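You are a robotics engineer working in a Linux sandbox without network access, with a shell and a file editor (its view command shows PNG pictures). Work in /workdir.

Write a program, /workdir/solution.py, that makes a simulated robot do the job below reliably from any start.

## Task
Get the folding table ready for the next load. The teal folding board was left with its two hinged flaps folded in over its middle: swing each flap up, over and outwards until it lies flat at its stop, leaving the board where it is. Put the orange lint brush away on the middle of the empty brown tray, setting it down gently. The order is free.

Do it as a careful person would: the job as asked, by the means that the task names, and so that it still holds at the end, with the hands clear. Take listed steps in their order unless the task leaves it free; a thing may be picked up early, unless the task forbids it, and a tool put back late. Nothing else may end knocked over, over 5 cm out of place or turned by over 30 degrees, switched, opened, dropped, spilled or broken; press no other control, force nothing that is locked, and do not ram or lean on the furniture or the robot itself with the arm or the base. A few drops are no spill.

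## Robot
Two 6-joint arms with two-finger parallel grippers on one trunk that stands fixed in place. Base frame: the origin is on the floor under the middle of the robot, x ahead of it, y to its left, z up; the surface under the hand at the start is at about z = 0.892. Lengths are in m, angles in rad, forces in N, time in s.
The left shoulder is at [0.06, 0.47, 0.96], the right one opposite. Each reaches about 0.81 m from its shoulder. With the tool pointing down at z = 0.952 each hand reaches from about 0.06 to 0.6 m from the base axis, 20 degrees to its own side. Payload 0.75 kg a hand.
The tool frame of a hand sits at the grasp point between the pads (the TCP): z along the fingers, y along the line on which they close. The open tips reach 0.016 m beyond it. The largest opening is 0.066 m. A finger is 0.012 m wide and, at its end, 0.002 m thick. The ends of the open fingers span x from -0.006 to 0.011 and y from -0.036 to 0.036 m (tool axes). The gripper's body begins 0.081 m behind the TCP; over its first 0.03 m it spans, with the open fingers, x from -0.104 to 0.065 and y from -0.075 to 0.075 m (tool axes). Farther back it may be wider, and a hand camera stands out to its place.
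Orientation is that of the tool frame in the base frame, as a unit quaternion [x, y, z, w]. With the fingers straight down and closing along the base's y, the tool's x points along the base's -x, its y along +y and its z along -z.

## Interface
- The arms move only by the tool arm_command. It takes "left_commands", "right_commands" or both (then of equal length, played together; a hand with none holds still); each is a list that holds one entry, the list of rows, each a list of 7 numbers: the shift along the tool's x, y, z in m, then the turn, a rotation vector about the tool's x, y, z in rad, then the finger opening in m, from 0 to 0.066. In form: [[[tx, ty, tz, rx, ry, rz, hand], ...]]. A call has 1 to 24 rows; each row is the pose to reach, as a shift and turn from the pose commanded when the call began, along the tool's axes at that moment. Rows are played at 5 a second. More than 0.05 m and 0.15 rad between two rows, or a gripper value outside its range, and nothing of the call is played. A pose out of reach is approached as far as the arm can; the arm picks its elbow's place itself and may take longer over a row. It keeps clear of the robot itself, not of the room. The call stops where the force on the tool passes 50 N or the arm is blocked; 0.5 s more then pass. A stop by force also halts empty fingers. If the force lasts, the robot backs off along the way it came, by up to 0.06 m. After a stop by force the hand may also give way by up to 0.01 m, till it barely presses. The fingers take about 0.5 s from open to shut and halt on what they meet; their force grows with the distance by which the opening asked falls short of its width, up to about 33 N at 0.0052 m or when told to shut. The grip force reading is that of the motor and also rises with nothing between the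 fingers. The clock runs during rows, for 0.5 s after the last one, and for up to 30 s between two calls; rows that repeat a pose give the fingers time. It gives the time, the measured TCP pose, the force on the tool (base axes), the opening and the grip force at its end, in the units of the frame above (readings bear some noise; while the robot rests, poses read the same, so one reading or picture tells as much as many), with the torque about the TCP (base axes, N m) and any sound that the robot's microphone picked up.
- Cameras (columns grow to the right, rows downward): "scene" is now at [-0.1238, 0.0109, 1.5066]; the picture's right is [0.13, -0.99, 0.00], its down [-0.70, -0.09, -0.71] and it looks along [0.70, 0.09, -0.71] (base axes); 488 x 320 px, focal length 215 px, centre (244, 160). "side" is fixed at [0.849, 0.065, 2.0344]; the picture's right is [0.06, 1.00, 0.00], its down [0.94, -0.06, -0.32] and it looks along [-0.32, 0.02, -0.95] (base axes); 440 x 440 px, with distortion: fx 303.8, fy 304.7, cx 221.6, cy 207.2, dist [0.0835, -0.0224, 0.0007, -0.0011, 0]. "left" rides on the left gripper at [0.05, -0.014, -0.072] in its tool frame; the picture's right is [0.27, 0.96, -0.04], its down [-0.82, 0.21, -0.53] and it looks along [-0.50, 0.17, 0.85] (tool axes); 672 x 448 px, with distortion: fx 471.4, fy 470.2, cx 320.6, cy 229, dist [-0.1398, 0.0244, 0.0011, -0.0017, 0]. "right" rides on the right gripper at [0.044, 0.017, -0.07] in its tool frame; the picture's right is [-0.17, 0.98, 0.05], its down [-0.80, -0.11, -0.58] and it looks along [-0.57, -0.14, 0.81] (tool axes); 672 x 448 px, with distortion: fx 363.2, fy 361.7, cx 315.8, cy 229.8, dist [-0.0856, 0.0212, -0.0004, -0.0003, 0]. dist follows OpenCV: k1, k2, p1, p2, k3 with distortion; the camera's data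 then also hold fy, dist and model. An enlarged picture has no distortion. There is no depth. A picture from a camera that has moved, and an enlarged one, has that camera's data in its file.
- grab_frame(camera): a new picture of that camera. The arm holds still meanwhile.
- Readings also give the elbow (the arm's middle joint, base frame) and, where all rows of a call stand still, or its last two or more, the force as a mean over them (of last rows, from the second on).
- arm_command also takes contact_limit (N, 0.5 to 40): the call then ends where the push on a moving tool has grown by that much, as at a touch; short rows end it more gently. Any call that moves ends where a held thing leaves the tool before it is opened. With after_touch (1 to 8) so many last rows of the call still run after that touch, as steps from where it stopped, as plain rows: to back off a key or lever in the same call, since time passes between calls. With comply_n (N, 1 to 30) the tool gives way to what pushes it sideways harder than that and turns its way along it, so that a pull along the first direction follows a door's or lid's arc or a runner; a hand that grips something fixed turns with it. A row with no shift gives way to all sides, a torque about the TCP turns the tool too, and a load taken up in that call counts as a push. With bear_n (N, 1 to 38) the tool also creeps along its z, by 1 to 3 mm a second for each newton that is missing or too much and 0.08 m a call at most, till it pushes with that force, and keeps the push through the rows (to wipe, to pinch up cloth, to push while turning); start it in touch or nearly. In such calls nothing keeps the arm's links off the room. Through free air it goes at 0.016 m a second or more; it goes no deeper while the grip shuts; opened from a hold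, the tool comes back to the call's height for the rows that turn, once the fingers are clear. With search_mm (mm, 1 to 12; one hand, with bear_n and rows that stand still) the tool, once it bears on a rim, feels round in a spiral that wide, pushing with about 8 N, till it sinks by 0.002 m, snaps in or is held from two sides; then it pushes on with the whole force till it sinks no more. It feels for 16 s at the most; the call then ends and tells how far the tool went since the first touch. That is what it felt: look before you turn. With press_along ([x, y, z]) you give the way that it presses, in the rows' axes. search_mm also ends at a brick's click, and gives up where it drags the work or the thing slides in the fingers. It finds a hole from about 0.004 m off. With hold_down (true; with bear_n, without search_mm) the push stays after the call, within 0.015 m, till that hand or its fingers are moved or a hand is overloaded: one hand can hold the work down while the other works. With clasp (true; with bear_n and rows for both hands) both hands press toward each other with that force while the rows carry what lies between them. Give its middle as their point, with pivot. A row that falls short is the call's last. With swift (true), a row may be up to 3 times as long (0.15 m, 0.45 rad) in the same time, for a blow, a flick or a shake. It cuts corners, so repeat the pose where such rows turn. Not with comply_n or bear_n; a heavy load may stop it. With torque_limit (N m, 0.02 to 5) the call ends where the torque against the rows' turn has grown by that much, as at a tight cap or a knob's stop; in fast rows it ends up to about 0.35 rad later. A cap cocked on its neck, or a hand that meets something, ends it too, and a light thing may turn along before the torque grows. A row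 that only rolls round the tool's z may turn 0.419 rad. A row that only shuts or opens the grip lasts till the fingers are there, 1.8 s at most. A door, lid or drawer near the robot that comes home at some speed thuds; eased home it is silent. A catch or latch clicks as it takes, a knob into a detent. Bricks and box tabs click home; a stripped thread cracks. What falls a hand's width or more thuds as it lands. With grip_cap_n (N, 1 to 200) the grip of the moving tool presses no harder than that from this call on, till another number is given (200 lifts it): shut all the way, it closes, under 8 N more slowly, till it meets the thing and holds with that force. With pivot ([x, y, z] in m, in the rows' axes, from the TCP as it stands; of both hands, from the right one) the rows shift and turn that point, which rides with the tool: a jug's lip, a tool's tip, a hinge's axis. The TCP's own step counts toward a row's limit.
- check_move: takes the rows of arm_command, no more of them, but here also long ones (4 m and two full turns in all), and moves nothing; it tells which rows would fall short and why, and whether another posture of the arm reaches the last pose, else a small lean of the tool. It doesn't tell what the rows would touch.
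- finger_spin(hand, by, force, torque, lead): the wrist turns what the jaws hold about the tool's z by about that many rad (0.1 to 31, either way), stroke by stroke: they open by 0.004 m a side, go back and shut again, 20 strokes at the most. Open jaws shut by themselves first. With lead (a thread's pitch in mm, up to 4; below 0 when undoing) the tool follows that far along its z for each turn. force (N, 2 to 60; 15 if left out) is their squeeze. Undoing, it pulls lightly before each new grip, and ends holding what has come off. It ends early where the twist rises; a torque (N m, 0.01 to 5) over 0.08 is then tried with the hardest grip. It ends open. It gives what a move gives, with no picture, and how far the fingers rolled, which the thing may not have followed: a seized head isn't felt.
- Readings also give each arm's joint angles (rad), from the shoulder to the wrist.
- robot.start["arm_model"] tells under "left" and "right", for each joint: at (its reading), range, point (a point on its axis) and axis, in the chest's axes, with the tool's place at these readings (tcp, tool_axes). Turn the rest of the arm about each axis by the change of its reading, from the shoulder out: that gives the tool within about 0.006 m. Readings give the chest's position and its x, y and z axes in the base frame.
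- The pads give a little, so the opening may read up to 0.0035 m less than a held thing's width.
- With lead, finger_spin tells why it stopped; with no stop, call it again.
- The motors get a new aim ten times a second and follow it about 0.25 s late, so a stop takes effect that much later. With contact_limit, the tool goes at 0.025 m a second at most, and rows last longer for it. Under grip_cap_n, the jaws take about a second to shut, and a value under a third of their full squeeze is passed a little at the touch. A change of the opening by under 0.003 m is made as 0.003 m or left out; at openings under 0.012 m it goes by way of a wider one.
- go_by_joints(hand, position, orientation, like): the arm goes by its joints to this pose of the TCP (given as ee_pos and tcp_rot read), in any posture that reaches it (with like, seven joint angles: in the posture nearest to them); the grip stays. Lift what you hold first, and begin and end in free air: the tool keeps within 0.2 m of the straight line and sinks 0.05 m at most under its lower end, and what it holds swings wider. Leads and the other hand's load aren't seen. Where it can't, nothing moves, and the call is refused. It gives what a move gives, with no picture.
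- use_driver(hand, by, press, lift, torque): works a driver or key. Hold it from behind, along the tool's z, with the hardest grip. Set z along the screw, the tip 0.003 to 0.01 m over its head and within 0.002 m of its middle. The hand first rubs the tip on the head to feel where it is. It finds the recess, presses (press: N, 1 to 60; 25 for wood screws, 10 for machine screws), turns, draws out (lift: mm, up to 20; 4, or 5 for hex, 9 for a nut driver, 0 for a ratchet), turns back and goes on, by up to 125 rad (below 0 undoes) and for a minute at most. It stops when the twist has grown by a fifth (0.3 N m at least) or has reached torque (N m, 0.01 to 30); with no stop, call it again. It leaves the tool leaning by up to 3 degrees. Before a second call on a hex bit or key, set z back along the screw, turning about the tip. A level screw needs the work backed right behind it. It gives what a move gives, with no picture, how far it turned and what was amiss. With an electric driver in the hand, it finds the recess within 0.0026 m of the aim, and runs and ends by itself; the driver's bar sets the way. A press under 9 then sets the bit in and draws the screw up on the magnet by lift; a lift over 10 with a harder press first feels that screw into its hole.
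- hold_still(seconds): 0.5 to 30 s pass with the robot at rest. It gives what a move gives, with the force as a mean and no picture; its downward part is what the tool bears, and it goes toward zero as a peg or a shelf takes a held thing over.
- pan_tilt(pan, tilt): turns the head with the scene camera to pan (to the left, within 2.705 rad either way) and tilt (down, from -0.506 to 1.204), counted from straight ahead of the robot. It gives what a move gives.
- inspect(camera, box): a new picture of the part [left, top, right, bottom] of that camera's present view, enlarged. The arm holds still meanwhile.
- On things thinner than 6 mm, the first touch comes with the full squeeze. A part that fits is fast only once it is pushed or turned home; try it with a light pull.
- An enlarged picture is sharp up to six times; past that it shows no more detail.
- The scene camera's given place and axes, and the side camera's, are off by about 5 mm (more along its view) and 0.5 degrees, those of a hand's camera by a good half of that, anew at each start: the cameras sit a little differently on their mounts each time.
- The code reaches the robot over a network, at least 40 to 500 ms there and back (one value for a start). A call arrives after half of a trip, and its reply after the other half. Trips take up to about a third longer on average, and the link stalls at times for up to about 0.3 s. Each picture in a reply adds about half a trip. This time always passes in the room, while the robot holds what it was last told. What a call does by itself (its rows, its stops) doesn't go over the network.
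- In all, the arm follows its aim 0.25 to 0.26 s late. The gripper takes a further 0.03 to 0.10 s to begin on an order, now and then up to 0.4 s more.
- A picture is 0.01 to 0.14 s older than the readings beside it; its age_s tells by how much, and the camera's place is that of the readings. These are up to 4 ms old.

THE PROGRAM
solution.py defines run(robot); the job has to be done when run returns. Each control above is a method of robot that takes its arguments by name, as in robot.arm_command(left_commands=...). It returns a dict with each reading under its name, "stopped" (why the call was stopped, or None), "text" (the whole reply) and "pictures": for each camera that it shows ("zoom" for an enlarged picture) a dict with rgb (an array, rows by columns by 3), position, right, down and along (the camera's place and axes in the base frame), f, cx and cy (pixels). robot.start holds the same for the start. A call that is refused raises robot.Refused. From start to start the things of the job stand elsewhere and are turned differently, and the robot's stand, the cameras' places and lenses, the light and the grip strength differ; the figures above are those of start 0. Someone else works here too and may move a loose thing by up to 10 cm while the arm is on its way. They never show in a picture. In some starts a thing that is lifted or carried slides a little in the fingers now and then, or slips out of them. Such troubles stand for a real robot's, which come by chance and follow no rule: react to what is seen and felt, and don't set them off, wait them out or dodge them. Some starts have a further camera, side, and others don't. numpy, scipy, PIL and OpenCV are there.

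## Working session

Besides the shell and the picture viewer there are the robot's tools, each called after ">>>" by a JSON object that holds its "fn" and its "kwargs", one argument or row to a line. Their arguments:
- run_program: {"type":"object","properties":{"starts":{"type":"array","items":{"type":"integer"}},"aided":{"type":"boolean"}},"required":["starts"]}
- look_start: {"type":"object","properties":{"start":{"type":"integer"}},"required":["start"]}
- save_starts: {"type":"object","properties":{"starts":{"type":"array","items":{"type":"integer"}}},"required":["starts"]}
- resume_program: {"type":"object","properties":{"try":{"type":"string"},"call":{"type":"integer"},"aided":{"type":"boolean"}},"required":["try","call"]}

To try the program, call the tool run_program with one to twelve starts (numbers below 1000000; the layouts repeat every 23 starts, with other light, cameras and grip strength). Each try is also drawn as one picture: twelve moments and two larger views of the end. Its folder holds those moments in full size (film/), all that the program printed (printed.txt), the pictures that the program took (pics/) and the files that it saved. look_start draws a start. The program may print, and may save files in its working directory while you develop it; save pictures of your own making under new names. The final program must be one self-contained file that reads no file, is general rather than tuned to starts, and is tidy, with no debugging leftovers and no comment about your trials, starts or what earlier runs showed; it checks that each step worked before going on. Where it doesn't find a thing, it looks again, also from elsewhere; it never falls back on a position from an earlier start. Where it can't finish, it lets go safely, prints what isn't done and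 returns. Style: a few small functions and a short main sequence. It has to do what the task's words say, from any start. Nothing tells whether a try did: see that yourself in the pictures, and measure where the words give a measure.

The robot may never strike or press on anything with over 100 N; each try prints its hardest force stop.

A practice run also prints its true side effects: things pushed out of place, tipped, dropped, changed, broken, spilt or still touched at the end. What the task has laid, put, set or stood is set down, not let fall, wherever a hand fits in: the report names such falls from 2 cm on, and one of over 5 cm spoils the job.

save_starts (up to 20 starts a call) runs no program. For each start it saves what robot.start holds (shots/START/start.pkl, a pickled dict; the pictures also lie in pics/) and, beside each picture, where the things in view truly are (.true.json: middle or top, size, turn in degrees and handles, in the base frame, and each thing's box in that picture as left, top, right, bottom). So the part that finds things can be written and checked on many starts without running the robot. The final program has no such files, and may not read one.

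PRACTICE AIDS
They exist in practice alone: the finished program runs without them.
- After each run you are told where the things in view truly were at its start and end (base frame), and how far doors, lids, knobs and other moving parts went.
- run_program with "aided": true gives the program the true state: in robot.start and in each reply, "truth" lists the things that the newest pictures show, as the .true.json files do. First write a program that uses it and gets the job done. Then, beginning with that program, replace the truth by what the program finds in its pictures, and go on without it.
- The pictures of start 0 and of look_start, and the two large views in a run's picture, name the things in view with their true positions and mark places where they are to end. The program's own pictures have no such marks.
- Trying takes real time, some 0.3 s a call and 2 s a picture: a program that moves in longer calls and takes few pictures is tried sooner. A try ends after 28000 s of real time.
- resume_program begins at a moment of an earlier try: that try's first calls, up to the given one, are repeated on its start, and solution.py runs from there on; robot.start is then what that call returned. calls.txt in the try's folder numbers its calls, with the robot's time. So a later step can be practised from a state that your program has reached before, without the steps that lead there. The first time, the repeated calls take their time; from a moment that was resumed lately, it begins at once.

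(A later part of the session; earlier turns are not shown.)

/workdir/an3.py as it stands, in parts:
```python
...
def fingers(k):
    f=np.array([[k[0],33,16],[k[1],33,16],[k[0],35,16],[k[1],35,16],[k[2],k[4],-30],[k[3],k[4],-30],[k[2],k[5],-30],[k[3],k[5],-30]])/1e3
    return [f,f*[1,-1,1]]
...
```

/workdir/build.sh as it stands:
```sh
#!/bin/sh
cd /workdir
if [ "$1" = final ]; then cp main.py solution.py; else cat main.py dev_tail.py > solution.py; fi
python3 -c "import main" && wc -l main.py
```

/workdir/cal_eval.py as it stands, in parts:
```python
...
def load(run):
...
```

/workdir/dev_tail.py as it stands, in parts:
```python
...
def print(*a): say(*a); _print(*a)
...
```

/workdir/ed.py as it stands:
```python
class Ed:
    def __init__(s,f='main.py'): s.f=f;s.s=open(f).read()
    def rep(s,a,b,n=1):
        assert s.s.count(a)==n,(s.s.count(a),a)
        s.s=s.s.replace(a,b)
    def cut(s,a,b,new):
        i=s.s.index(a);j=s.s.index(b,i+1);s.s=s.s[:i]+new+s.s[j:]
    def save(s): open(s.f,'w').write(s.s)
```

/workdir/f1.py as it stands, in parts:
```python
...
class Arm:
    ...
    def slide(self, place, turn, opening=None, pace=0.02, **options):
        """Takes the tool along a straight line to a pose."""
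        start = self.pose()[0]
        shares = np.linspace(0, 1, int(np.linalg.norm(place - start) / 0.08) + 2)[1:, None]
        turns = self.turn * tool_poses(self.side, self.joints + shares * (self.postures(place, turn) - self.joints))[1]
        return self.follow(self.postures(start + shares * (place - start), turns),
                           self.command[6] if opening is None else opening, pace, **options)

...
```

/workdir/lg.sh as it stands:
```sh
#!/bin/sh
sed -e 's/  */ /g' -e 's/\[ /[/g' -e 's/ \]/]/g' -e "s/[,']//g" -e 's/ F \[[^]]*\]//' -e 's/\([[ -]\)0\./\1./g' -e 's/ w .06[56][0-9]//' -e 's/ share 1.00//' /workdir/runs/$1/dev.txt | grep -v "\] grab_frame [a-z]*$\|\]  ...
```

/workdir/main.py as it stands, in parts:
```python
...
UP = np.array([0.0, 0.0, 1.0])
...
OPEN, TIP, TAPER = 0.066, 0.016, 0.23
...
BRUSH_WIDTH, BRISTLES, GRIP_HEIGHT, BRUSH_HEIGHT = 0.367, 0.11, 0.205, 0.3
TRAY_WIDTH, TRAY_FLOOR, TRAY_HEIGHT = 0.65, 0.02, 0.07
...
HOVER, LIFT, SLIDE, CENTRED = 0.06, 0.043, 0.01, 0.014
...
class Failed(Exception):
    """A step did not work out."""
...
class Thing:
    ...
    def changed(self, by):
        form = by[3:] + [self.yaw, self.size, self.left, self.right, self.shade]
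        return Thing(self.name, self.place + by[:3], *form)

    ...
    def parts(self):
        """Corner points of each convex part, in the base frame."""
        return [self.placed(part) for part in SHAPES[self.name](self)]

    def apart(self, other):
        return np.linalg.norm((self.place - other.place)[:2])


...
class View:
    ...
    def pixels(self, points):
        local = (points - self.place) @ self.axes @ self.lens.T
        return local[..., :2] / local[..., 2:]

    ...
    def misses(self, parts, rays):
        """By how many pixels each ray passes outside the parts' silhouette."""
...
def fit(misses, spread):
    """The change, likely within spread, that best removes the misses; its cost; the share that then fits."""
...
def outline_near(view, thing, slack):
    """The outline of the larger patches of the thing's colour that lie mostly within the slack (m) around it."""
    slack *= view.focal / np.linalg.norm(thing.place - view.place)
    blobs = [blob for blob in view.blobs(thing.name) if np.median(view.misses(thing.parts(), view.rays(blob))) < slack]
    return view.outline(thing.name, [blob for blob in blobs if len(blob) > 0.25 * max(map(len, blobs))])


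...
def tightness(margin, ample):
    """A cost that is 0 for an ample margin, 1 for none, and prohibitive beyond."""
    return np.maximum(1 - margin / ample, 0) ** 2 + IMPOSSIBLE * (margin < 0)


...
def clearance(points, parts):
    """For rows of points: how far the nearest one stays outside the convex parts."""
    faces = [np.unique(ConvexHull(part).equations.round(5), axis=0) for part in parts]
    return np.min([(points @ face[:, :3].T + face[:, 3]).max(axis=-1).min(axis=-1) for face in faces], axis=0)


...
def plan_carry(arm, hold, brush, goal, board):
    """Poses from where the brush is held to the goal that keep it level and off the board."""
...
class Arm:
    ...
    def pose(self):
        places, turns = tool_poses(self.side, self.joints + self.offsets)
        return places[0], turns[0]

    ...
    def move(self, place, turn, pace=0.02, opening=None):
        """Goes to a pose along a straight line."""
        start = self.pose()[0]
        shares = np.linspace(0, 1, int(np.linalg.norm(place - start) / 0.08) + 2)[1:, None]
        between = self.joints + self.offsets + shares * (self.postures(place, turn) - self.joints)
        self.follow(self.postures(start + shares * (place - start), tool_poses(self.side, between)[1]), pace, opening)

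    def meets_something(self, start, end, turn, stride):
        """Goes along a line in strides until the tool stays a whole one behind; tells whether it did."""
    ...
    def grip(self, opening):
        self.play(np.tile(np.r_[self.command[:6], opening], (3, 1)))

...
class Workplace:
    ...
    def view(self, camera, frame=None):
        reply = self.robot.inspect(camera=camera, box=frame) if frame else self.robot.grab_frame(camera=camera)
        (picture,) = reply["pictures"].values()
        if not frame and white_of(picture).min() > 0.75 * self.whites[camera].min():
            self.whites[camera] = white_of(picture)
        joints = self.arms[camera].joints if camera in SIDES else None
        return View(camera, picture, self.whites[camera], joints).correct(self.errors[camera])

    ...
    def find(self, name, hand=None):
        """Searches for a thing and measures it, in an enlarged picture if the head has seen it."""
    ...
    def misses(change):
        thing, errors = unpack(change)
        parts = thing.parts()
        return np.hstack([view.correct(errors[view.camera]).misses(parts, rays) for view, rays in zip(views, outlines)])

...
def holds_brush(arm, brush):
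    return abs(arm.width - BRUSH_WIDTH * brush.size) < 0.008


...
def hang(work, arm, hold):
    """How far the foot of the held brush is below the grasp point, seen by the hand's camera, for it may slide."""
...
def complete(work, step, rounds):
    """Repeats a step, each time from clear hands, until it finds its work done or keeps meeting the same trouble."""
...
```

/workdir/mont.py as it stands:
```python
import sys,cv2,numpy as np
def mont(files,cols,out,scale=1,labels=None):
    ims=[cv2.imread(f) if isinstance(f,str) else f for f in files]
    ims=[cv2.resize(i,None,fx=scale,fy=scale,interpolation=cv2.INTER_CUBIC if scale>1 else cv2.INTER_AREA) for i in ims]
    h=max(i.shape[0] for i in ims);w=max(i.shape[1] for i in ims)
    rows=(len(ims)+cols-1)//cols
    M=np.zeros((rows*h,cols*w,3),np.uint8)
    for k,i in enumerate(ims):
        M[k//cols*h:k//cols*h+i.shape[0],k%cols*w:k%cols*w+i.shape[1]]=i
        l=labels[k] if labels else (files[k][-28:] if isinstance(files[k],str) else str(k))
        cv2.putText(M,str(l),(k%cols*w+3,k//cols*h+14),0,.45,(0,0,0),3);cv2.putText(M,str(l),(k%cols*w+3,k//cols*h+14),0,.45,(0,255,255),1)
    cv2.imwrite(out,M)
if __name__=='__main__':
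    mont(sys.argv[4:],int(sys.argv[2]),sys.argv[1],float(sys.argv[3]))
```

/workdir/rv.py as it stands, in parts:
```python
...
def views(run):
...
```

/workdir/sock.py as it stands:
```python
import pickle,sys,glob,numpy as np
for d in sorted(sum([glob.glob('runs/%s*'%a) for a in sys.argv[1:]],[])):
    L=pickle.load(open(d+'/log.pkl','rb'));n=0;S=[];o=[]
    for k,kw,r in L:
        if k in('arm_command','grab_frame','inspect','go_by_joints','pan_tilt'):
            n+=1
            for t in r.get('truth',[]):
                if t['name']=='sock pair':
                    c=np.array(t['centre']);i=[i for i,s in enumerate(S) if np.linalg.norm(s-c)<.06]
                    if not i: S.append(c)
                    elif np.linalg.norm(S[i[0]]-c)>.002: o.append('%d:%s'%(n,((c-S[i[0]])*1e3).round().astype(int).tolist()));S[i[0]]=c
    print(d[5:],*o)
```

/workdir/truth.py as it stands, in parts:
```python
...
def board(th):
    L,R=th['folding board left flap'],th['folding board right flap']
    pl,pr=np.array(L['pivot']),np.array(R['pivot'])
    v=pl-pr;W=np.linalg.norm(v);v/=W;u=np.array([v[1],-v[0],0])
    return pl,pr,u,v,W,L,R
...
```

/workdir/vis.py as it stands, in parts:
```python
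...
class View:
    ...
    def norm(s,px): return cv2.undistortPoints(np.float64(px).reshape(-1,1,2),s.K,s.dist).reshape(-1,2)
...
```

```bash
cd /workdir && ./lg.sh 022_start51 | sed -n '/\[38\]/,/\[43\]/p;/\[60\]/,/\[64\]/p;/\[83\]/,/\[87\]/p' | cut -c1-170; echo; ./lg.sh 022_start48 | sed -n '/PLAN swing left/,$p' | cut -c1-170 | sed -n '1p;6,22p;28,50p'; python3 sock.py 022
```

```text
 [38] t=64 l [.347 .306 .936] err [.8 -.6 1.4]
PLAN carry -14/0.0 -13/0.0 -27/0.0 -39/0.0 -55/0.0 -71/0.0
 HANG 29.9 true 27.9 cost 322.6 share .24 [11. -2. -3. -7.]
 [41] t=67.9 arm_command [stopped in row 5 (left hand): the held thing left the tool; the commanded pose is now the measured one]
Trouble: the left arm fell short (stopped in row 5 (left hand): the held thing left the tool; the commanded pose is now the measured one).
 [42] t=71 l [.276 .348 1.054] err [-.6 -1.7 3.7] (lint ([.345 .308 .928] 167.0 0))
 match tray [.5178 .0675 .9087] yaw -70.7 size .2229 cost 4.6 share .95
 match tray [.5182 .0676 .9087] yaw -70.7 size .2213 cost 82.4 share .78
 match brush [.3458 .3087 .9087] yaw -13.3 size .1298 cost .4
 match brush [.3455 .3081 .9087] yaw -12.5 size .1304 cost 1.3
PLAN grasp tray [.5182 .0676 .9087] .24 left [-. . 2.7416]
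 [48] t=80 l [.323 .313 1.071] err [-.7 .4 .7]
 [49] t=82 l [.323 .313 .991] err [.5 -.9 2.1]
 match brush [.3458 .3072 .9087] yaw -12.4 size .1316 cost 1.6
 [51] t=83 l [.33 .311 .974] err [.4 .2 .9]
 match brush [.3471 .3066 .9087] yaw -12.4 size .1304 cost 7.4 share .99
 [53] t=85 l [.334 .31 .965] err [. -.5 1.9]
 [54] t=86 l [.339 .309 .955] err [.2 . .9]
 [55] t=87 l [.343 .308 .945] err [.9 -.9 1.]
 [56] t=88 l [.347 .307 .935] err [.2 -.6 .6]
PLAN carry -12/0.0 -12/0.0 -24/0.0 -38/0.0 -54/0.0 -71/0.0
 [58] grab_frame left (lint ([.345 .309 .928] 167.0 0))
 HANG 36.5 true 27.6 cost 279.2 share .15 [11. -. -10. 39.]
 [59] t=92 l [.348 .307 .988] err [-1.2 .8 -3.2] w .0481 (lint ([.344 .309 .977] 167.0 0))
 HANG 26.7 true 27.5 cost 302.3 share .37 [-2. 1. . -6.]
 [61] t=93 l [.348 .307 .978] err [-1.3 1.4 .] w .0481 (lint ([.345 .31 .971] 168.0 0))
 HANG 34.7 true 27.0 cost 354.5 share .18 [10. -3. -8. -6.]
 [63] t=96.1 arm_command [stopped in row 8 (left hand): the held thing left the tool; the commanded pose is now the measured one]
Trouble: the left arm fell short (stopped in row 8 (left hand): the held thing left the tool; the commanded pose is now the measured one).
 [64] t=99 l [.316 .297 1.079] err [.3 -2.7 5.7] (lint ([.374 .277 .928] 170.0 0))
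 match tray [.5179 .0676 .9087] yaw -70.7 size .2230 cost 5.6 share .94
 match tray [.5182 .0675 .9087] yaw -70.7 size .2213 cost 81.9 share .78
 match brush [.3753 .2773 .9087] yaw -10.6 size .1284 cost .7
 match brush [.3739 .2768 .9087] yaw -9.6 size .1300 cost 1.0
PLAN grasp tray [.5182 .0675 .9087] .24 left [-. . 2.7416]
 [71] t=109 l [.351 .281 1.071] err [. -.2 2.3]
 [72] t=110 l [.351 .281 .991] err [.4 -. 2.2]
 match brush [.374 .2754 .9087] yaw -9.5 size .1317 cost 1.7
 [74] t=112 l [.358 .278 .974] err [-.4 -.4 .6]
 match brush [.3753 .2752 .9087] yaw -9.5 size .1307 cost 7.5 share .99
 [76] t=114 l [.362 .277 .965] err [-. -.2 .8]
 [77] t=114 l [.366 .276 .955] err [-.6 -.5 1.8]
 [78] t=116 l [.371 .276 .945] err [.3 .2 .5]
 [79] t=117 l [.375 .275 .935] err [-.1 .7 1.4]
PLAN carry -9/0.0 -8/0.0 -22/0.0 -37/0.0 -53/0.0 -71/0.0
 HANG 31.9 true 28.6 cost 311.1 share .21 [16. -3. -5. -2.]
 [82] t=121 l [.375 .276 .984] err [-1.1 .2 -2.2] w .0480 (lint ([.372 .278 .945] 170.0 0))
 HANG 55.5 true 56.0 cost 25.4 share .90 [-1. . -29. -10.]
 [84] t=122 l [.375 .276 1.007] err [-.4 .5 -2.8] w .0480 (lint ([.373 .277 .968] 171.0 1))
 [85] grab_frame left (lint ([.373 .277 .968] 172.0 1))
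 HANG 55.5 true 56.0 cost 22.8 share .91 [-2. -. -29. -8.]
 [86] t=124.9 arm_command [stopped in row 7 (left hand): the held thing left the tool; the commanded pose is now the measured one]
Trouble: the left arm fell short (stopped in row 7 (left hand): the held thing left the tool; the commanded pose is now the measured one).
 [87] t=128 l [.33 .283 1.106] err [-1.9 . 5.5] (lint ([.396 .246 .928] 159.0 0))
 match tray [.5179 .0676 .9087] yaw -70.7 size .2230 cost 5.6 share .94
 match tray [.5182 .0675 .9087] yaw -70.7 size .2213 cost 81.9 share .78
 match brush [.3976 .2464 .9087] yaw -21.3 size .1288 cost .9
 match brush [.396 .2455 .9087] yaw -20.8 size .1305 cost 1.1
PLAN grasp tray [.5182 .0675 .9087] .24 left [-. . 2.7416]
 [93] t=136 l [.374 .254 1.071] err [-.7 .8 -.7]
 [94] t=138 l [.374 .254 .991] err [.1 -.2 2.]
 match brush [.3968 .2442 .9087] yaw -20.8 size .1319 cost 1.9
 [96] t=140 l [.381 .25 .974] err [.6 .7 1.]
 match brush [.3982 .2434 .9087] yaw -20.8 size .1310 cost 7.7 share .99
 [98] t=141 l [.386 .249 .965] err [.7 .9 .1]
 [99] t=142 l [.39 .247 .955] err [.1 -.5 1.]
 [100] t=143 l [.394 .245 .946] err [.7 -.5 .6]
 [101] t=144 l [.398 .243 .936] err [.9 -.3 1.4]
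PLAN carry -21/0.0 -20/0.0 -30/0.0 -43/0.0 -56/0.0 -71/0.0
 HANG 28.0 true 27.7 cost 267.2 share .44 [1. -. -1. -4.]
 [104] t=148 l [.399 .243 .98] err [-.9 1.3 -3.9] w .0481 (lint ([.396 .247 .967] 160.0 1))
 HANG 27.2 true 28.5 cost 261.0 share .46 [-3. 1. -. -4.]
 [106] t=149 l [.399 .243 .979] err [-1.2 .1 -.5] w .0481 (lint ([.396 .246 .97] 160.0 0))
 HANG 27.0 true 28.0 cost 254.7 share .47 [-2. 1. -. -2.]
 [108] t=151 l [.429 .199 .979] err [-.5 .7 -1.4] w .0481 (lint ([.426 .203 .969] 150.0 0)) (dosing ([.831 .088 .947] 111.0 0))
 [109] grab_frame left (lint ([.427 .203 .969] 150.0 0))
 HANG 27.0 true 27.9 cost 250.3 share .47 [-2. 1. -. -2.]
 [110] t=154 l [.459 .156 .979] err [-1.1 .9 -.5] w .0481 (lint ([.456 .16 .97] 137.0 1))
 [111] grab_frame left (lint ([.456 .159 .97] 137.0 1))
 HANG 26.6 true 27.8 cost 217.2 share .49 [-2. 1. . -1.]
 [112] t=156 l [.488 .112 .978] err [-1.6 .1 -2.7] w .0481 (lint ([.486 .116 .967] 123.0 1))
 HANG 28.5 true 28.2 cost 178.7 share .48 [. 1. -2. -15.]
 [114] t=159 l [.518 .068 .98] err [.3 1.2 -2.] w .0481 (lint ([.519 .073 .97] 109.0 1))
 match tray [.5169 .0672 .9087] yaw -70.8 size .2214 cost .4
 match tray [.5181 .0674 .9087] yaw -70.7 size .2211 cost 8.9 share .96
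 HANG 36.9 true 27.9 cost 275.8 share .25 [13. -4. -10. 35.]
 [118] t=163 l [.518 .068 .954] err [.6 .6 -.7] w .0481 (lint ([.519 .073 .945] 109.0 1))
 [119] t=164 l [.518 .068 .95] err [.7 .4 -.7] w .0481 (lint ([.52 .073 .941] 109.0 1))
 [120] t=165 l [.518 .068 .946] err [.7 .7 -1.] w .0481 (lint ([.519 .073 .937] 109.0 1))
 [121] t=167 l [.518 .068 .942] err [.8 .9 -1.2] w .0481 (lint ([.52 .073 .933] 109.0 1))
 [122] t=168 l [.518 .068 .938] err [1.1 -.2 3.7] w .0481 (lint ([.52 .072 .932] 109.0 0))
 [123] t=170 l [.518 .068 .934] err [1.3 -.4 7.3] w .0481 (amenity ([.518 .066 .916] -71.0 0))
 [124] t=171 l [.52 .067 .941] err [.3 -.2 .1] w .0481 (lint ([.52 .071 .932] 109.0 0))
 [126] t=176 l [.469 .12 1.101] err [1.6 .5 -.4]
 match tray [.5176 .0667 .9087] yaw -70.8 size .2219 cost .5
 match tray [.5186 .067 .9087] yaw -70.7 size .2212 cost 81.6 share .78
 match failed: the brush is not where it was expected
 match brush [.5288 .0731 .9087] yaw -71.3 size .1265 cost 1.7
 match brush [.5226 .0727 .9087] yaw -71.2 size .1332 cost 4.4
 match board [.5566 .3646 .9087] yaw 6.4 size .1878 flaps 159.9 141.7 cost .5
 match board [.5547 .365 .9087] yaw 6.4 size .1872 flaps 159.5 140.8 cost 1.3
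ROOM True
 match board [.5566 .3643 .9087] yaw 6.4 size .1876 flaps 159.2 141.4 cost .5
 match board [.5546 .365 .9087] yaw 6.4 size .1871 flaps 159.3 140.6 cost .9
PLAN swing right l+1/^:1.7 l+1/E:9.7 l-1/^:3.6 l+1/e:12.4 yaw/dip -92/40 -87/52 -64/63 -58/63 open 30 tips [129. 133. 158.]
 [138] t=194 l [.567 .439 1.139] err [.1 1.3 -.2]
 [139] t=196 l [.567 .439 1.089] err [.7 2.3 -4.1]
 match board [.556 .3641 .9087] yaw 6.4 size .1875 flaps 159.1 141.2 cost .5
 match board [.5547 .365 .9087] yaw 6.4 size .1870 flaps 159.1 140.6 cost .8
 [142] t=200 l [.57 .394 1.031] err [-.8 1.2 -2.3] w .0301
 [143] t=202 l [.571 .372 1.013] err [.4 .5 2.9] w .0301
 [144] t=205 l [.585 .337 1.037] err [.7 1.7 -6.8] w .0181 (right (127.1 [.851 .304]))
 [145] t=208 l [.587 .278 1.063] err [.3 1.3 -1.7] w .0241 (right (96.9 [.851 .304]))
 [146] t=212 l [.58 .278 1.088] err [-. .3 -3.6] w .0241 (right (96.3 [.851 .304]))
 [147] t=214 l [.49 .316 1.226] err [.9 .7 -1.]
 match board [.5558 .3653 .9087] yaw 6.3 size .1850 flaps 154.3 97.4 cost 1.4
 match board [.5547 .3652 .9087] yaw 6.4 size .1871 flaps 159.3 96.5 cost 1.3
PLAN swing right l+1/E:7.8 l+1/e:10.8 l+1/s:18.2 l-1/e:23.0 yaw/dip 5/46 11/46 11/46 -1/46 -6/46 -6/46 open 55 tips [. . 8.]
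 [152] t=227 l [.501 .271 1.192] err [-.5 -.4 .5]
 [153] t=229 l [.501 .271 1.142] err [-.5 -1.5 -.7]
 match board [.5562 .3658 .9087] yaw 6.3 size .1867 flaps 159.5 97.2 cost .6
 match board [.5547 .3652 .9087] yaw 6.4 size .1871 flaps 159.6 96.5 cost 1.0
 [156] t=232 l [.542 .28 1.079] err [.4 1.1 1.4] w .0351
 [157] t=235 l [.572 .279 1.049] err [-.7 1. -.7] w .0351
 [158] t=238 l [.584 .245 1.013] err [-.7 -.5 -.7] w .0187 (right (72.9 [.851 .304]))
 [159] t=241 l [.59 .207 .981] err [-.7 -1.8 -.5] w .0362 (right (44.5 [.851 .304]))
 [160] t=244 l [.6 .195 .942] err [-1.5 -3.5 -1.2] w .0539 (right (12.7 [.851 .304])) (lint ([.52 .072 .932] 109.0 0)) (amenity ([.518 .067 .916] -71.0 0))
 [161] t=247 l [.593 .19 .938] err [-1.9 -3.4 1.4] w .0453 (right (9.5 [.852 .305])) (left (160.0 [.832 .489])) (lint ([.518 .074 .932] 110.0 0)) (amenity ([.516 .068 .91
 [162] t=250.3 arm_command [heard: thud]
 [162] t=250 l [.569 .19 .945] err [.1 1.9 -1.9] w .0450 (right (-.0 [.852 .305])) (lint ([.511 .073 .932] 112.0 0)) (amenity ([.51 .068 .916] -68.0 0))
 [163] t=253 l [.483 .229 1.071] err [-.3 -1.4 1.4]
 match board [.556 .3661 .9087] yaw 6.3 size .1854 flaps 155.4 -.1 cost 1.7
 match board [.5555 .3663 .9087] yaw 6.4 size .1862 flaps 159.0 -.8 cost 2.0
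PLAN swing left l-1/e:10.5 l-1/E:10.6 l-1/^:2.8 l+1/^:3.2 yaw/dip 68/29 68/29 68/57 68/63 68/63 open 34 tips [128. 133. 157.]
 [168] t=272 l [.537 .274 1.079] err [-.4 -.4 -1.1]
 [169] t=273 l [.548 .264 1.035] err [.1 -.7 -.5]
 match board [.5577 .3665 .9087] yaw 6.4 size .1861 flaps 159.3 -.6 cost 9.7 share .90
 match board [.5556 .3661 .9087] yaw 6.4 size .1862 flaps 159.1 -.6 cost 43.4 share .87
 [172] t=278 l [.564 .314 .987] err [.9 -1.3 -4.2] w .0331
 [173] t=280 l [.571 .343 .976] err [-.4 -1.8 -3.6] w .0331
 [174] t=283 l [.58 .371 1.007] err [-.2 -2.1 -6.3] w .0181 (left (146.2 [.832 .489]))
 [175] t=286 l [.575 .418 1.048] err [1.4 -1.1 -3.2] w .0180 (left (115.7 [.832 .489]))
 [176] t=288 l [.569 .458 1.063] err [1.7 -1.5 -2.7] w .0241 (left (96.6 [.832 .489]))
 [177] t=292 l [.565 .456 1.087] err [.4 -.1 -.5] w .0241 (left (95.8 [.832 .489]))
 [178] t=296 l [.488 .449 1.231] err [1. -1.5 -2.5]
 match board [.5552 .3668 .9087] yaw 6.4 size .1863 flaps 97.1 -.2 cost .8
 match board [.5555 .3658 .9087] yaw 6.3 size .1858 flaps 95.9 -.6 cost 2.1
PLAN swing left l-1/e:7.3 l-1/E:7.3 l+1/e:9.8 l-1/s:10.0 yaw/dip -18/46 -18/46 -18/46 -18/46 -12/46 -12/46 open 49 tips [5. 5. 16.]
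 [182] t=306 l [.486 .456 1.189] err [-2.2 1.3 -.3]
 [183] t=308 l [.486 .456 1.139] err [.3 .1 -.3]
 match board [.5552 .3669 .9087] yaw 6.3 size .1864 flaps 97.1 -.1 cost .8
 match board [.5555 .3658 .9087] yaw 6.3 size .1858 flaps 95.9 -.7 cost 2.1
 [186] t=312 l [.527 .448 1.076] err [-.5 .2 1.3] w .0409
 [187] t=315 l [.556 .454 1.046] err [-1.3 .3 -.9] w .0409
 [188] t=318 l [.557 .496 1.04] err [-.7 1.1 -1.1] w .0184 (left (72.9 [.832 .489]))
 [189] t=321 l [.552 .546 1.002] err [1.1 .9 -.3] w .0348 (left (41.4 [.832 .489]))
 [190] t=324 l [.552 .567 .949] err [.1 1.9 .8] w .0475 (left (14.8 [.832 .489]))
 [191] t=326 l [.552 .57 .943] err [.9 2.6 .1] w .0473 (left (8.5 [.832 .489]))
 [192] t=329.7 arm_command [heard: thud]
 [192] t=330 l [.527 .572 .954] err [.6 .8 -.1] w .0473 (left (-.0 [.832 .489]))
 [193] t=332 l [.43 .554 1.048] err [.4 1.2 -.2]
 match board [.5553 .3664 .9087] yaw 6.4 size .1862 flaps -.9 -.1 cost .7
 match board [.5554 .3658 .9087] yaw 6.4 size .1858 flaps -.3 -.7 cost 3.4 share .99
 match tray [.5099 .0681 .9087] yaw -67.8 size .2225 cost 11.8 share .89
 match tray [.5102 .0682 .9087] yaw -67.8 size .2210 cost 78.3 share .79
 match brush [.5116 .0735 .9131] yaw -67.8 size .1299 cost .4
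 match brush [.5093 .0736 .9131] yaw -68.3 size .1324 cost 3.8

PLAN swing left l+1/e:13.5 l-1/^:5.5 l+1/^:5.5 l+1/E:14.7 yaw/dip 24/34 29/29 35/46 46/52 46/52 open 45 tips [107. 111. 137.]
 [110] t=205 l [.546 .131 .873] err [-.7 -.8 1.4] w .0440
 [111] t=208 l [.574 .153 .866] err [-.5 -.8 -1.8] w .0440
 [112] t=210 l [.578 .172 .892] err [-1.9 -1.3 -3.3] w .0192 (left (146.8 [.792 .276]))
 [113] t=213 l [.576 .21 .929] err [.1 -1.7 -3.8] w .0192 (left (117.7 [.792 .276]))
 [114] t=215 l [.572 .243 .944] err [-.3 -2.9 -2.3] w .0283 (left (98.3 [.792 .276]))
 [115] t=219 l [.558 .24 .969] err [-.3 -.6 -1.9] w .0283 (left (97.4 [.792 .276]))
 [116] t=222 l [.496 .246 1.114] err [-1.1 -1.4 -1.9]
 match board [.5624 .1641 .81] yaw 5.4 size .1615 flaps 97.5 -.3 cost .8
 match board [.5603 .164 .81] yaw 5.0 size .1613 flaps 97.2 -.3 cost 1.4
PLAN swing left l+1/e:7.6 l+1/E:9.1 l-1/e:10.5 l-1/E:11.6 yaw/dip -5/23 -5/29 1/34 6/40 12/46 12/46 open 52 tips [. 1. 9.]
 [122] t=240 l [.474 .235 1.031] err [.8 .5 -1.2]
 [123] t=242 l [.474 .235 .981] err [.3 -.1 -.5]
 match board [.5619 .1664 .81] yaw 5.1 size .1623 flaps 98.6 .1 cost .4
 match board [.5602 .1638 .81] yaw 5.1 size .1612 flaps 97.1 -.2 cost 1.9 share .99
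 [126] t=245 l [.529 .235 .938] err [-.7 -1.7 -1.] w .0321
 [127] t=247 l [.558 .239 .926] err [.3 .1 .8] w .0321
 [128] t=250 l [.564 .274 .918] err [.6 . -.1] w .0213 (left (73.1 [.792 .276]))
 [133] t=266 l [.46 .344 .962] err [.5 -1.5 -.2]
Trouble: it found no way there; nothing moved.
 [134] t=269 l [.37 .37 1.037] err [-1. -1.3 .3]
 match board [.5651 .1621 .81] yaw 5.1 size .1609 flaps -1.1 .2 cost .8
 match board [.5625 .1613 .81] yaw 5.2 size .1613 flaps -.7 -.4 cost 2.2
 match tray [.5009 -.2643 .81] yaw -16.4 size .2016 cost .2
 match tray [.5012 -.2641 .81] yaw -16.3 size .2033 cost 3.7 share .99
 match brush [.5105 -.2677 .8141] yaw -15.2 size .1237 cost .2
 match brush [.5026 -.2649 .8141] yaw -15.6 size .1222 cost .9
022_start31 129:[-2, -5, 1] 130:[-10, -7, -1]
022_start48 131:[-3, -5, 0] 132:[-13, -6, 0]
022_start50 128:[-11, -4, 0] 129:[-3, 0, 0]
022_start51 191:[-4, -9, 0] 192:[-9, -6, 0]
022_start52 112:[-5, -7, 0] 113:[-10, -6, 0]
022_start55 147:[-2, -2, 0] 148:[-14, -6, 0]
022_start60 129:[-6, -3, 0] 130:[-15, -6, 0] 131:[-2, -1, 0]
022_start61 117:[-20, -8, 0]
```

View /workdir/v/p.png

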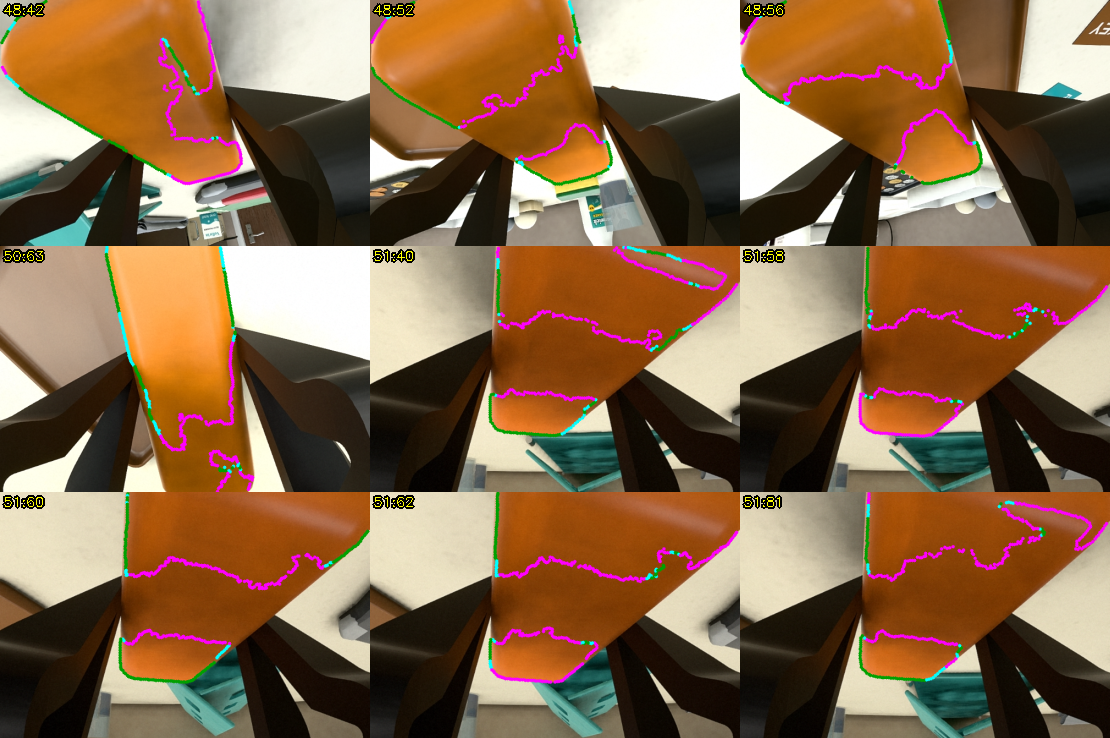

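```bash
cd /workdir && python3 - <<'E'
from ed import Ed
e=Ed()
e.cut('def hang(','def put_brush_away','''def hang(work, arm, hold):
    """How far the foot of the held brush is below the grasp point, seen by the hand's camera, for it may slide."""
    (place, turn), brush, view = arm.pose(), work.known["brush"], work.view(arm.side)
    usual = GRIP_HEIGHT * brush.size
    brush = replace(brush, place=place - usual * UP, yaw=(turn * hold.inv()).as_euler("ZYX")[0])
    try:
        rays = outline_near(view, brush, 0.03)
    except Failed:
        return usual + SLIDE
    sides = ConvexHull(rays).equations
    rays = rays[(rays @ sides[:, :2].T + sides[:, 2]).max(axis=1) > -0.01]  # not the edges of the fingers' shadow
    change = fit(lambda by: view.misses(brush.changed(by).parts(), rays), [0.01, 0.01, SLIDE, 0.1, 0, 0, 0, 0])[0]
    return usual - change[2]


def carry_over(work, arm, hold, goal):
    """Lifts the brush and takes it to just above the goal, making up for slides on the way."""
    brush = work.known["brush"]
    for place, turn in plan_carry(arm, hold, brush, goal, work.known["board"]):
        depth = hang(work, arm, hold)
        if depth > BRUSH_HEIGHT * brush.size + TIP / 2 and np.linalg.norm((arm.pose()[0] - goal.place)[:2]) > 0.17:
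            raise Failed("the brush needs a new grip")
        arm.move(np.r_[place[:2], work.table + LIFT + depth], turn, pace=0.012)
        if not holds_brush(arm, brush):
            raise Failed("the brush slipped out of the fingers")


def set_down(arm, height):
    """Lowers the tool to the height at which the brush should bear, and on until it does; eases off and lets go."""
    place, turn = arm.pose()
    place[2] = min(height + 0.004, place[2])
    arm.move(place, turn, pace=0.003)
    arm.meets_something(place, place - 0.02 * UP, turn, stride=0.004)
    arm.move(*arm.pose())
    arm.grip(min(arm.width + 0.018, OPEN))


''')
e.cut('''    pose = arm.pose()
    try:''','def make_room','''    try:
        carry_over(work, arm, hold, goal)
        if goal is tray and work.find("tray").apart(tray) > 0.008:
            carry_over(work, arm, hold, work.known["tray"])
    finally:
        if holds_brush(arm, brush):
            set_down(arm, work.table + TRAY_FLOOR * tray.size + hang(work, arm, hold))
    return False


''')
e.rep('if troubles.count(str(trouble)) == 3:','if troubles.count(str(trouble)) > rounds / 3:')
e.rep('complete(work, put_brush_away, 8)','complete(work, put_brush_away, 14)')
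e.rep('complete(work, put_brush_away, 6)','complete(work, put_brush_away, 8)')
e.rep('complete(work, open_flaps, 9)','complete(work, open_flaps, 8)')
e.rep('complete(work, calibrate, 3)','complete(work, calibrate, 4)')
e.rep('complete(work, clear_hands, 3)','complete(work, clear_hands, 6)')
e.save()
E
python3 t_hang.py 0.6 021 022
cat > sock2.py <<'E'
import pickle,sys,glob,numpy as np,cv2,rv
from main import *
def ang(v,c):
    xs,ys=np.meshgrid(np.arange(-.15,.15,.002),np.arange(-.15,.15,.002),indexing='ij');P=np.dstack([xs+c[0],ys+c[1],xs*0+c[2]])
    im=cv2.remap(v.image,np.float32(v.pixels(P)),None,cv2.INTER_LINEAR);ref=im[72:78,72:78].mean((0,1))
    m=np.uint8(np.linalg.norm(im-ref,axis=2)<.16);n,l=cv2.connectedComponents(cv2.morphologyEx(m,cv2.MORPH_OPEN,np.ones((5,5),np.uint8)));p=P[l==l[75,75]][:,:2]
    w,e=np.linalg.eigh(np.cov(p.T));return np.degrees(np.arctan(e[1,1]/e[0,1])),p.mean(0)
o=[]
for d in sorted(sum([glob.glob('runs/%s*'%a) for a in sys.argv[1:]],[])):
    L=pickle.load(open(d+'/log.pkl','rb'));S=[t['centre'] for k,kw,r in L[:40] if isinstance(r,dict) for t in r.get('truth',[]) if t['name']=='sock pair']
    c=min(S,key=lambda c:c[1]);V,M,T=rv.views(d[5:]);N=[n for n in V if V[n].camera=='scene' and not V[n].zoom and n in M and M[n][-1][1].name=='tray']
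    (a,p),(b,q)=ang(V[N[0]],c),ang(V[N[-1]],c);o.append('%s:%.0fmm/%.0f'%(d[14:],np.linalg.norm(p-q)*1e3,b-a))
print(*o)
E
python3 sock2.py 019 020 021; python3 sock2.py 022
```

```text
021_start28 27+0.4/0.99 28+0.6/0.88 28+0.5/0.96 28-1.6/0.81 28+2.5/0.87 29+0.4/0.94
021_start31 22+1.2/0.99 22+0.3/0.97 23+0.8/0.97 22-6.1/0.55 22-7.7/0.44 22+0.6/0.96
021_start37 21+0.7/0.99 20+0.9/0.98 21+0.3/0.99 21+0.4/0.97 21+0.3/0.99 23-0.5/0.89
022_start31 24-0.3/0.97 24-0.9/0.95 23-0.1/0.96 24-0.5/0.98 23-0.2/0.98 25-1.0/0.95 24-0.5/0.96
022_start48 24+0.6/0.76 25-0.6/0.92 25-0.3/0.90 25+0.2/0.91 24+0.8/0.91 24-0.1/0.89 24+0.4/0.84
022_start50 24+0.2/0.73 24+0.1/0.70 24+0.2/0.71 25-0.4/0.91 26-0.5/0.97 24-0.6/0.80 25-1.1/0.92
022_start51 28+0.0/0.34 28-0.3/0.98 28-0.9/1.00 27-0.3/0.97 29+1.6/0.55 56-0.6/0.99 56-0.6/0.99 28+0.1/0.95 28-1.4/0.98 28-1.1/0.99 28-1.1/0.99 28-1.2/0.98 28-0.4/0.97 28-1.4/0.99
022_start52 28-1.0/0.99 27-0.8/0.96 27-0.3/0.99 27-0.7/0.99 26-0.7/1.00 27-1.0/0.96 26-0.9/0.99 27-2.1/0.96 28-1.9/0.98 26-1.5/0.94 28-1.8/0.98 27-1.9/0.97 28-1.9/0.96
022_start55 25-1.1/0.99 25-1.3/0.99 25-0.8/0.99 25-1.4/0.97 24-1.1/0.98 24-1.2/0.84 25-1.5/0.88 25-0.7/0.95
022_start60 22-0.1/0.98 20-0.2/0.96 21+0.1/0.99 21-0.4/0.98 21-0.0/0.98 21+0.3/0.97 21-0.6/0.99
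022_start61 21-0.1/0.99 21-0.4/0.99 20-0.4/1.00 20+0.1/0.98 20+0.5/0.99 20+0.0/0.99 19-0.1/0.95
23:16mm/5 27:22mm/2 28:19mm/10 29:27mm/-2 33:5mm/3 35:5mm/4 41:0mm/-0 42:3mm/0 24:3mm/1 25:26mm/-1 26:1mm/0 30:18mm/-0 31:0mm/0 32:22mm/-1 34:0mm/0 36:9mm/4 37:13mm/-1 38:22mm/1 39:0mm/0 40:1mm/0 28:20mm/10 31:16mm/-5 37:12mm/0
31:16mm/2 48:20mm/-2 50:14mm/2 51:19mm/1 52:20mm/0 55:18mm/1 60:23mm/-1 61:22mm/1
```

```bash
cd /workdir && python3 - <<'E'
from ed import Ed
e=Ed()
e.rep('''                       + 4 * tightness(clearance(fingers, fixed + others) - 0.003, 0.01) + 70 * (at - wanted) @ UP)
''','''                       + 4 * tightness(clearance(fingers, fixed + others) - 0.003, 0.01)
                       + 70 * (angle == 0) * (fingers[..., 2].min(axis=1) - work.table))
''')
e.rep('''# How high the other things that lie about near the board are (m).
LITTER = 0.016''','''# The height (m) at which the fingers clear the other things that lie about near the board.
LITTER = 0.02''')
e.save()
E
./build.sh; awk 'length>120{print FILENAME": "FNR": "length}' main.py
```

```text
913 main.py
```

>>> {"fn": "run_program", "kwargs": {
  "starts": [51,46,47,49,53,54,56,58],
  "aided": true
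}}

```text
start 51: the program ran to its end; ended at 202 s after 109 calls; force stops 0; side effects: none; picture: runs/023_start51/film.png
truly, at the start (base frame, m): folding board right flap middle [0.846, 0.353, 0.971], turned to 140.8 degrees (shut 0.0, open 160.0); folding board left flap middle [0.838, 0.426, 0.952], turned to 160.0 degrees (shut 0.0, open 160.0); lint brush middle [0.345, 0.308, 0.928], turned 165.0 degrees; amenity tray middle [0.518, 0.067, 0.916], turned -71.0 degrees; sock pair middle [0.414, 0.523, 0.918]; sock pair middle [0.401, 0.679, 0.918]
truly, at the end (base frame, m): folding board right flap middle [0.861, 0.232, 0.912], turned to -0.0 degrees (shut 0.0, open 160.0); folding board left flap middle [0.823, 0.556, 0.912], turned to -0.0 degrees (shut 0.0, open 160.0); lint brush middle [0.502, 0.082, 0.932], turned 115.0 degrees; amenity tray middle [0.502, 0.076, 0.916], turned -65.0 degrees; sock pair middle [0.396, 0.516, 0.918]; sock pair middle [0.401, 0.679, 0.918]
truly, parts that move: folding board right flap turns from 0 (shut) to 160 (open) degrees: 140.8 at the start, -0 to 140.8 on the way, -0 at the end; folding board left flap turns from 0 (shut) to 160 (open) degrees: 160 at the start, -0 to 160 on the way, -0 at the end
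   [83] t=139.7 arm_command ['heard: thud']

start 46: the program ran to its end; ended at 252 s after 132 calls; force stops 0; side effects: none; picture: runs/023_start46/film.png
truly, at the start (base frame, m): folding board right flap middle [0.839, 0.339, 0.948], turned to 140.8 degrees (shut 0.0, open 160.0); folding board left flap middle [0.837, 0.405, 0.931], turned to 160.0 degrees (shut 0.0, open 160.0); lint brush middle [0.512, 0.216, 0.911], turned -95.0 degrees; amenity tray middle [0.409, -0.02, 0.899], turned 145.0 degrees; sock pair middle [0.435, 0.536, 0.901]; sock pair middle [0.436, 0.688, 0.901]; laundry token middle [0.64, -0.359, 0.897], turned 103.0 degrees
truly, at the end (base frame, m): folding board right flap middle [0.845, 0.232, 0.895], turned to -0.0 degrees (shut 0.0, open 160.0); folding board left flap middle [0.836, 0.522, 0.895], turned to -0.0 degrees (shut 0.0, open 160.0); lint brush middle [0.406, -0.021, 0.916], turned 146.0 degrees; amenity tray middle [0.41, -0.022, 0.899], turned 145.0 degrees; sock pair middle [0.434, 0.536, 0.901]; sock pair middle [0.436, 0.688, 0.901]
truly, parts that move: folding board right flap turns from 0 (shut) to 160 (open) degrees: 140.8 at the start, -0 to 140.8 on the way, -0 at the end; folding board left flap turns from 0 (shut) to 160 (open) degrees: 160 at the start, -0 to 160 on the way, -0 at the end
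Trouble: the brush is no longer where it was.
   [124] t=244.7 arm_command ['heard: thud']

start 47: the program ran to its end; ended at 257 s after 125 calls; force stops 0; side effects: none; picture: runs/023_start47/film.png
truly, at the start (base frame, m): folding board right flap middle [0.815, 0.069, 0.852], turned to 140.8 degrees (shut 0.0, open 160.0); folding board left flap middle [0.813, 0.129, 0.837], turned to 160.0 degrees (shut 0.0, open 160.0); lint brush middle [0.442, -0.004, 0.819], turned 172.0 degrees; amenity tray middle [0.442, -0.182, 0.808], turned -172.0 degrees; sock pair middle [0.446, 0.243, 0.81]; sock pair middle [0.444, 0.381, 0.81]; room key card middle [0.65, -0.13, 0.801], turned -106.0 degrees; dosing cup middle [0.702, -0.153, 0.834], turned 128.0 degrees; room key card middle [0.655, -0.336, 0.801], turned -100.0 degrees
truly, at the end (base frame, m): folding board right flap middle [0.821, -0.023, 0.804], turned to -0.0 degrees (shut 0.0, open 160.0); folding board left flap middle [0.817, 0.241, 0.804], turned to -0.0 degrees (shut 0.0, open 160.0); lint brush middle [0.439, -0.185, 0.823], turned -172.0 degrees; amenity tray middle [0.442, -0.182, 0.808], turned -172.0 degrees
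truly, parts that move: folding board right flap turns from 0 (shut) to 160 (open) degrees: 140.8 at the start, -0 to 140.8 on the way, -0 at the end; folding board left flap turns from 0 (shut) to 160 (open) degrees: 160 at the start, -0 to 160 on the way, -0 at the end
   [99] t=192.2 arm_command ['heard: thud']
   [117] t=247.6 arm_command ['heard: thud']

start 49: the program ran to its end; ended at 197 s after 110 calls; force stops 0; side effects: none; picture: runs/023_start49/film.png
truly, at the start (base frame, m): folding board right flap middle [0.804, -0.463, 0.985], turned to 140.8 degrees (shut 0.0, open 160.0); folding board left flap middle [0.809, -0.391, 0.967], turned to 160.0 degrees (shut 0.0, open 160.0); lint brush middle [0.406, -0.514, 0.941], turned -128.0 degrees; amenity tray middle [0.416, -0.763, 0.93], turned -104.0 degrees; sock pair middle [0.411, -0.217, 0.933]; sock pair middle [0.428, -0.061, 0.933]; face cloth middle [0.49, 0.205, 0.926], its own corners [[0.643, 0.065, 0.926], [0.632, 0.342, 0.926], [0.35, 0.337, 0.929], [0.361, 0.06, 0.926]], 100% lying open
truly, at the end (base frame, m): folding board right flap middle [0.794, -0.575, 0.927], turned to -0.0 degrees (shut 0.0, open 160.0); folding board left flap middle [0.825, -0.258, 0.927], turned to -0.0 degrees (shut 0.0, open 160.0); lint brush middle [0.421, -0.767, 0.945], turned -104.0 degrees; amenity tray middle [0.416, -0.764, 0.93], turned -104.0 degrees; sock pair middle [0.405, -0.22, 0.933]
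truly, parts that move: folding board right flap turns from 0 (shut) to 160 (open) degrees: 140.8 at the start, -0 to 140.8 on the way, -0 at the end; folding board left flap turns from 0 (shut) to 160 (open) degrees: 160 at the start, -0 to 160 on the way, -0 at the end
   [83] t=136.8 arm_command ['heard: thud']
   [102] t=187.9 arm_command ['heard: thud']

start 53: the program ran to its end; ended at 231 s after 125 calls; force stops 0; side effects: none; picture: runs/023_start53/film.png
truly, at the start (base frame, m): folding board right flap middle [0.772, 0.065, 0.89], turned to 140.8 degrees (shut 0.0, open 160.0); folding board left flap middle [0.771, 0.13, 0.874], turned to 160.0 degrees (shut 0.0, open 160.0); lint brush middle [0.369, -0.011, 0.851], turned 179.0 degrees; amenity tray middle [0.362, -0.243, 0.841], turned 129.0 degrees; sock pair middle [0.397, 0.255, 0.844]; sock pair middle [0.399, 0.397, 0.844]; room key card middle [0.568, -0.156, 0.835], turned -81.0 degrees; room key card middle [0.536, -0.31, 0.835], turned -92.0 degrees
truly, at the end (base frame, m): folding board right flap middle [0.783, -0.043, 0.838], turned to -0.0 degrees (shut 0.0, open 160.0); folding board left flap middle [0.772, 0.241, 0.838], turned to -0.0 degrees (shut 0.0, open 160.0); lint brush middle [0.367, -0.244, 0.855], turned 129.0 degrees; amenity tray middle [0.364, -0.243, 0.841], turned 129.0 degrees; sock pair middle [0.399, 0.397, 0.844]
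truly, parts that move: folding board right flap turns from 0 (shut) to 160 (open) degrees: 140.8 at the start, -0 to 140.8 on the way, -0 at the end; folding board left flap turns from 0 (shut) to 160 (open) degrees: 160 at the start, -0 to 160 on the way, -0 at the end
   [98] t=167.6 arm_command ['heard: thud']
   [117] t=224.1 arm_command ['heard: thud']

start 54: the program ran to its end; ended at 267 s after 135 calls; force stops 0; side effects: none; picture: runs/023_start54/film.png
truly, at the start (base frame, m): folding board right flap middle [0.836, 0.084, 0.863], turned to 140.8 degrees (shut 0.0, open 160.0); folding board left flap middle [0.831, 0.147, 0.846], turned to 160.0 degrees (shut 0.0, open 160.0); lint brush middle [0.451, 0.069, 0.825], turned 49.0 degrees; amenity tray middle [0.475, -0.246, 0.814], turned 108.0 degrees; sock pair middle [0.459, 0.246, 0.816]; sock pair middle [0.453, 0.384, 0.816]; room key card middle [0.616, -0.201, 0.808], turned -126.0 degrees
truly, at the end (base frame, m): folding board right flap middle [0.845, -0.02, 0.811], turned to -0.0 degrees (shut 0.0, open 160.0); folding board left flap middle [0.824, 0.262, 0.811], turned to -0.0 degrees (shut 0.0, open 160.0); lint brush middle [0.48, -0.244, 0.829], turned -72.0 degrees; amenity tray middle [0.476, -0.246, 0.814], turned 108.0 degrees
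truly, parts that move: folding board right flap turns from 0 (shut) to 160 (open) degrees: 140.8 at the start, -0 to 140.8 on the way, -0 at the end; folding board left flap turns from 0 (shut) to 160 (open) degrees: 160 at the start, -0 to 160 on the way, -0 at the end
Trouble: the brush is no longer where it was.
   [109] t=203.8 arm_command ['heard: thud']
   [127] t=258.3 arm_command ['heard: thud']

start 56: the program ran to its end; ended at 354 s after 146 calls; force stops 0; side effects: none; picture: runs/023_start56/film.png
truly, at the start (base frame, m): folding board right flap middle [0.822, 0.11, 0.865], turned to 140.8 degrees (shut 0.0, open 160.0); folding board left flap middle [0.822, 0.175, 0.848], turned to 160.0 degrees (shut 0.0, open 160.0); lint brush middle [0.423, 0.089, 0.826], turned 39.0 degrees; amenity tray middle [0.466, -0.192, 0.815], turned 10.0 degrees; sock pair middle [0.457, 0.3, 0.817]; sock pair middle [0.46, 0.439, 0.817]
truly, at the end (base frame, m): folding board right flap middle [0.826, -0.001, 0.812], turned to -0.0 degrees (shut 0.0, open 160.0); folding board left flap middle [0.826, 0.289, 0.812], turned to -0.0 degrees (shut 0.0, open 160.0); lint brush middle [0.465, -0.189, 0.83], turned 10.0 degrees; amenity tray middle [0.466, -0.192, 0.815], turned 10.0 degrees
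truly, parts that move: folding board right flap turns from 0 (shut) to 160 (open) degrees: 140.8 at the start, -0 to 140.8 on the way, -0 at the end; folding board left flap turns from 0 (shut) to 160 (open) degrees: 160 at the start, -0 to 160 on the way, -0 at the end
   [119] t=282.1 arm_command ['heard: thud']
   [138] t=344.0 arm_command ['heard: thud']

start 58: the program ran to its end; ended at 195 s after 112 calls; force stops 0; side effects: none; picture: runs/023_start58/film.png
truly, at the start (base frame, m): folding board right flap middle [0.765, 0.163, 0.871], turned to 140.8 degrees (shut 0.0, open 160.0); folding board left flap middle [0.76, 0.222, 0.856], turned to 160.0 degrees (shut 0.0, open 160.0); lint brush middle [0.408, 0.037, 0.837], turned -159.0 degrees; amenity tray middle [0.369, -0.138, 0.827], turned -80.0 degrees; sock pair middle [0.385, 0.323, 0.829]; sock pair middle [0.378, 0.463, 0.829]; room key card middle [0.553, -0.253, 0.821], turned -20.0 degrees; room key card middle [0.615, -0.123, 0.821], turned -57.0 degrees; dosing cup middle [0.703, -0.014, 0.851], turned 136.0 degrees; laundry token middle [0.602, -0.382, 0.825], turned -159.0 degrees; quarter coin middle [0.627, -0.373, 0.825], turned 122.0 degrees
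truly, at the end (base frame, m): folding board right flap middle [0.775, 0.071, 0.824], turned to -0.0 degrees (shut 0.0, open 160.0); folding board left flap middle [0.757, 0.332, 0.824], turned to -0.0 degrees (shut 0.0, open 160.0); lint brush middle [0.372, -0.138, 0.84], turned 100.0 degrees; amenity tray middle [0.369, -0.138, 0.827], turned -80.0 degrees; sock pair middle [0.378, 0.463, 0.829]; sock pair middle [0.379, 0.322, 0.829]
truly, parts that move: folding board right flap turns from 0 (shut) to 160 (open) degrees: 140.8 at the start, -0 to 140.8 on the way, -0 at the end; folding board left flap turns from 0 (shut) to 160 (open) degrees: 160 at the start, -0 to 160 on the way, -0 at the end
```

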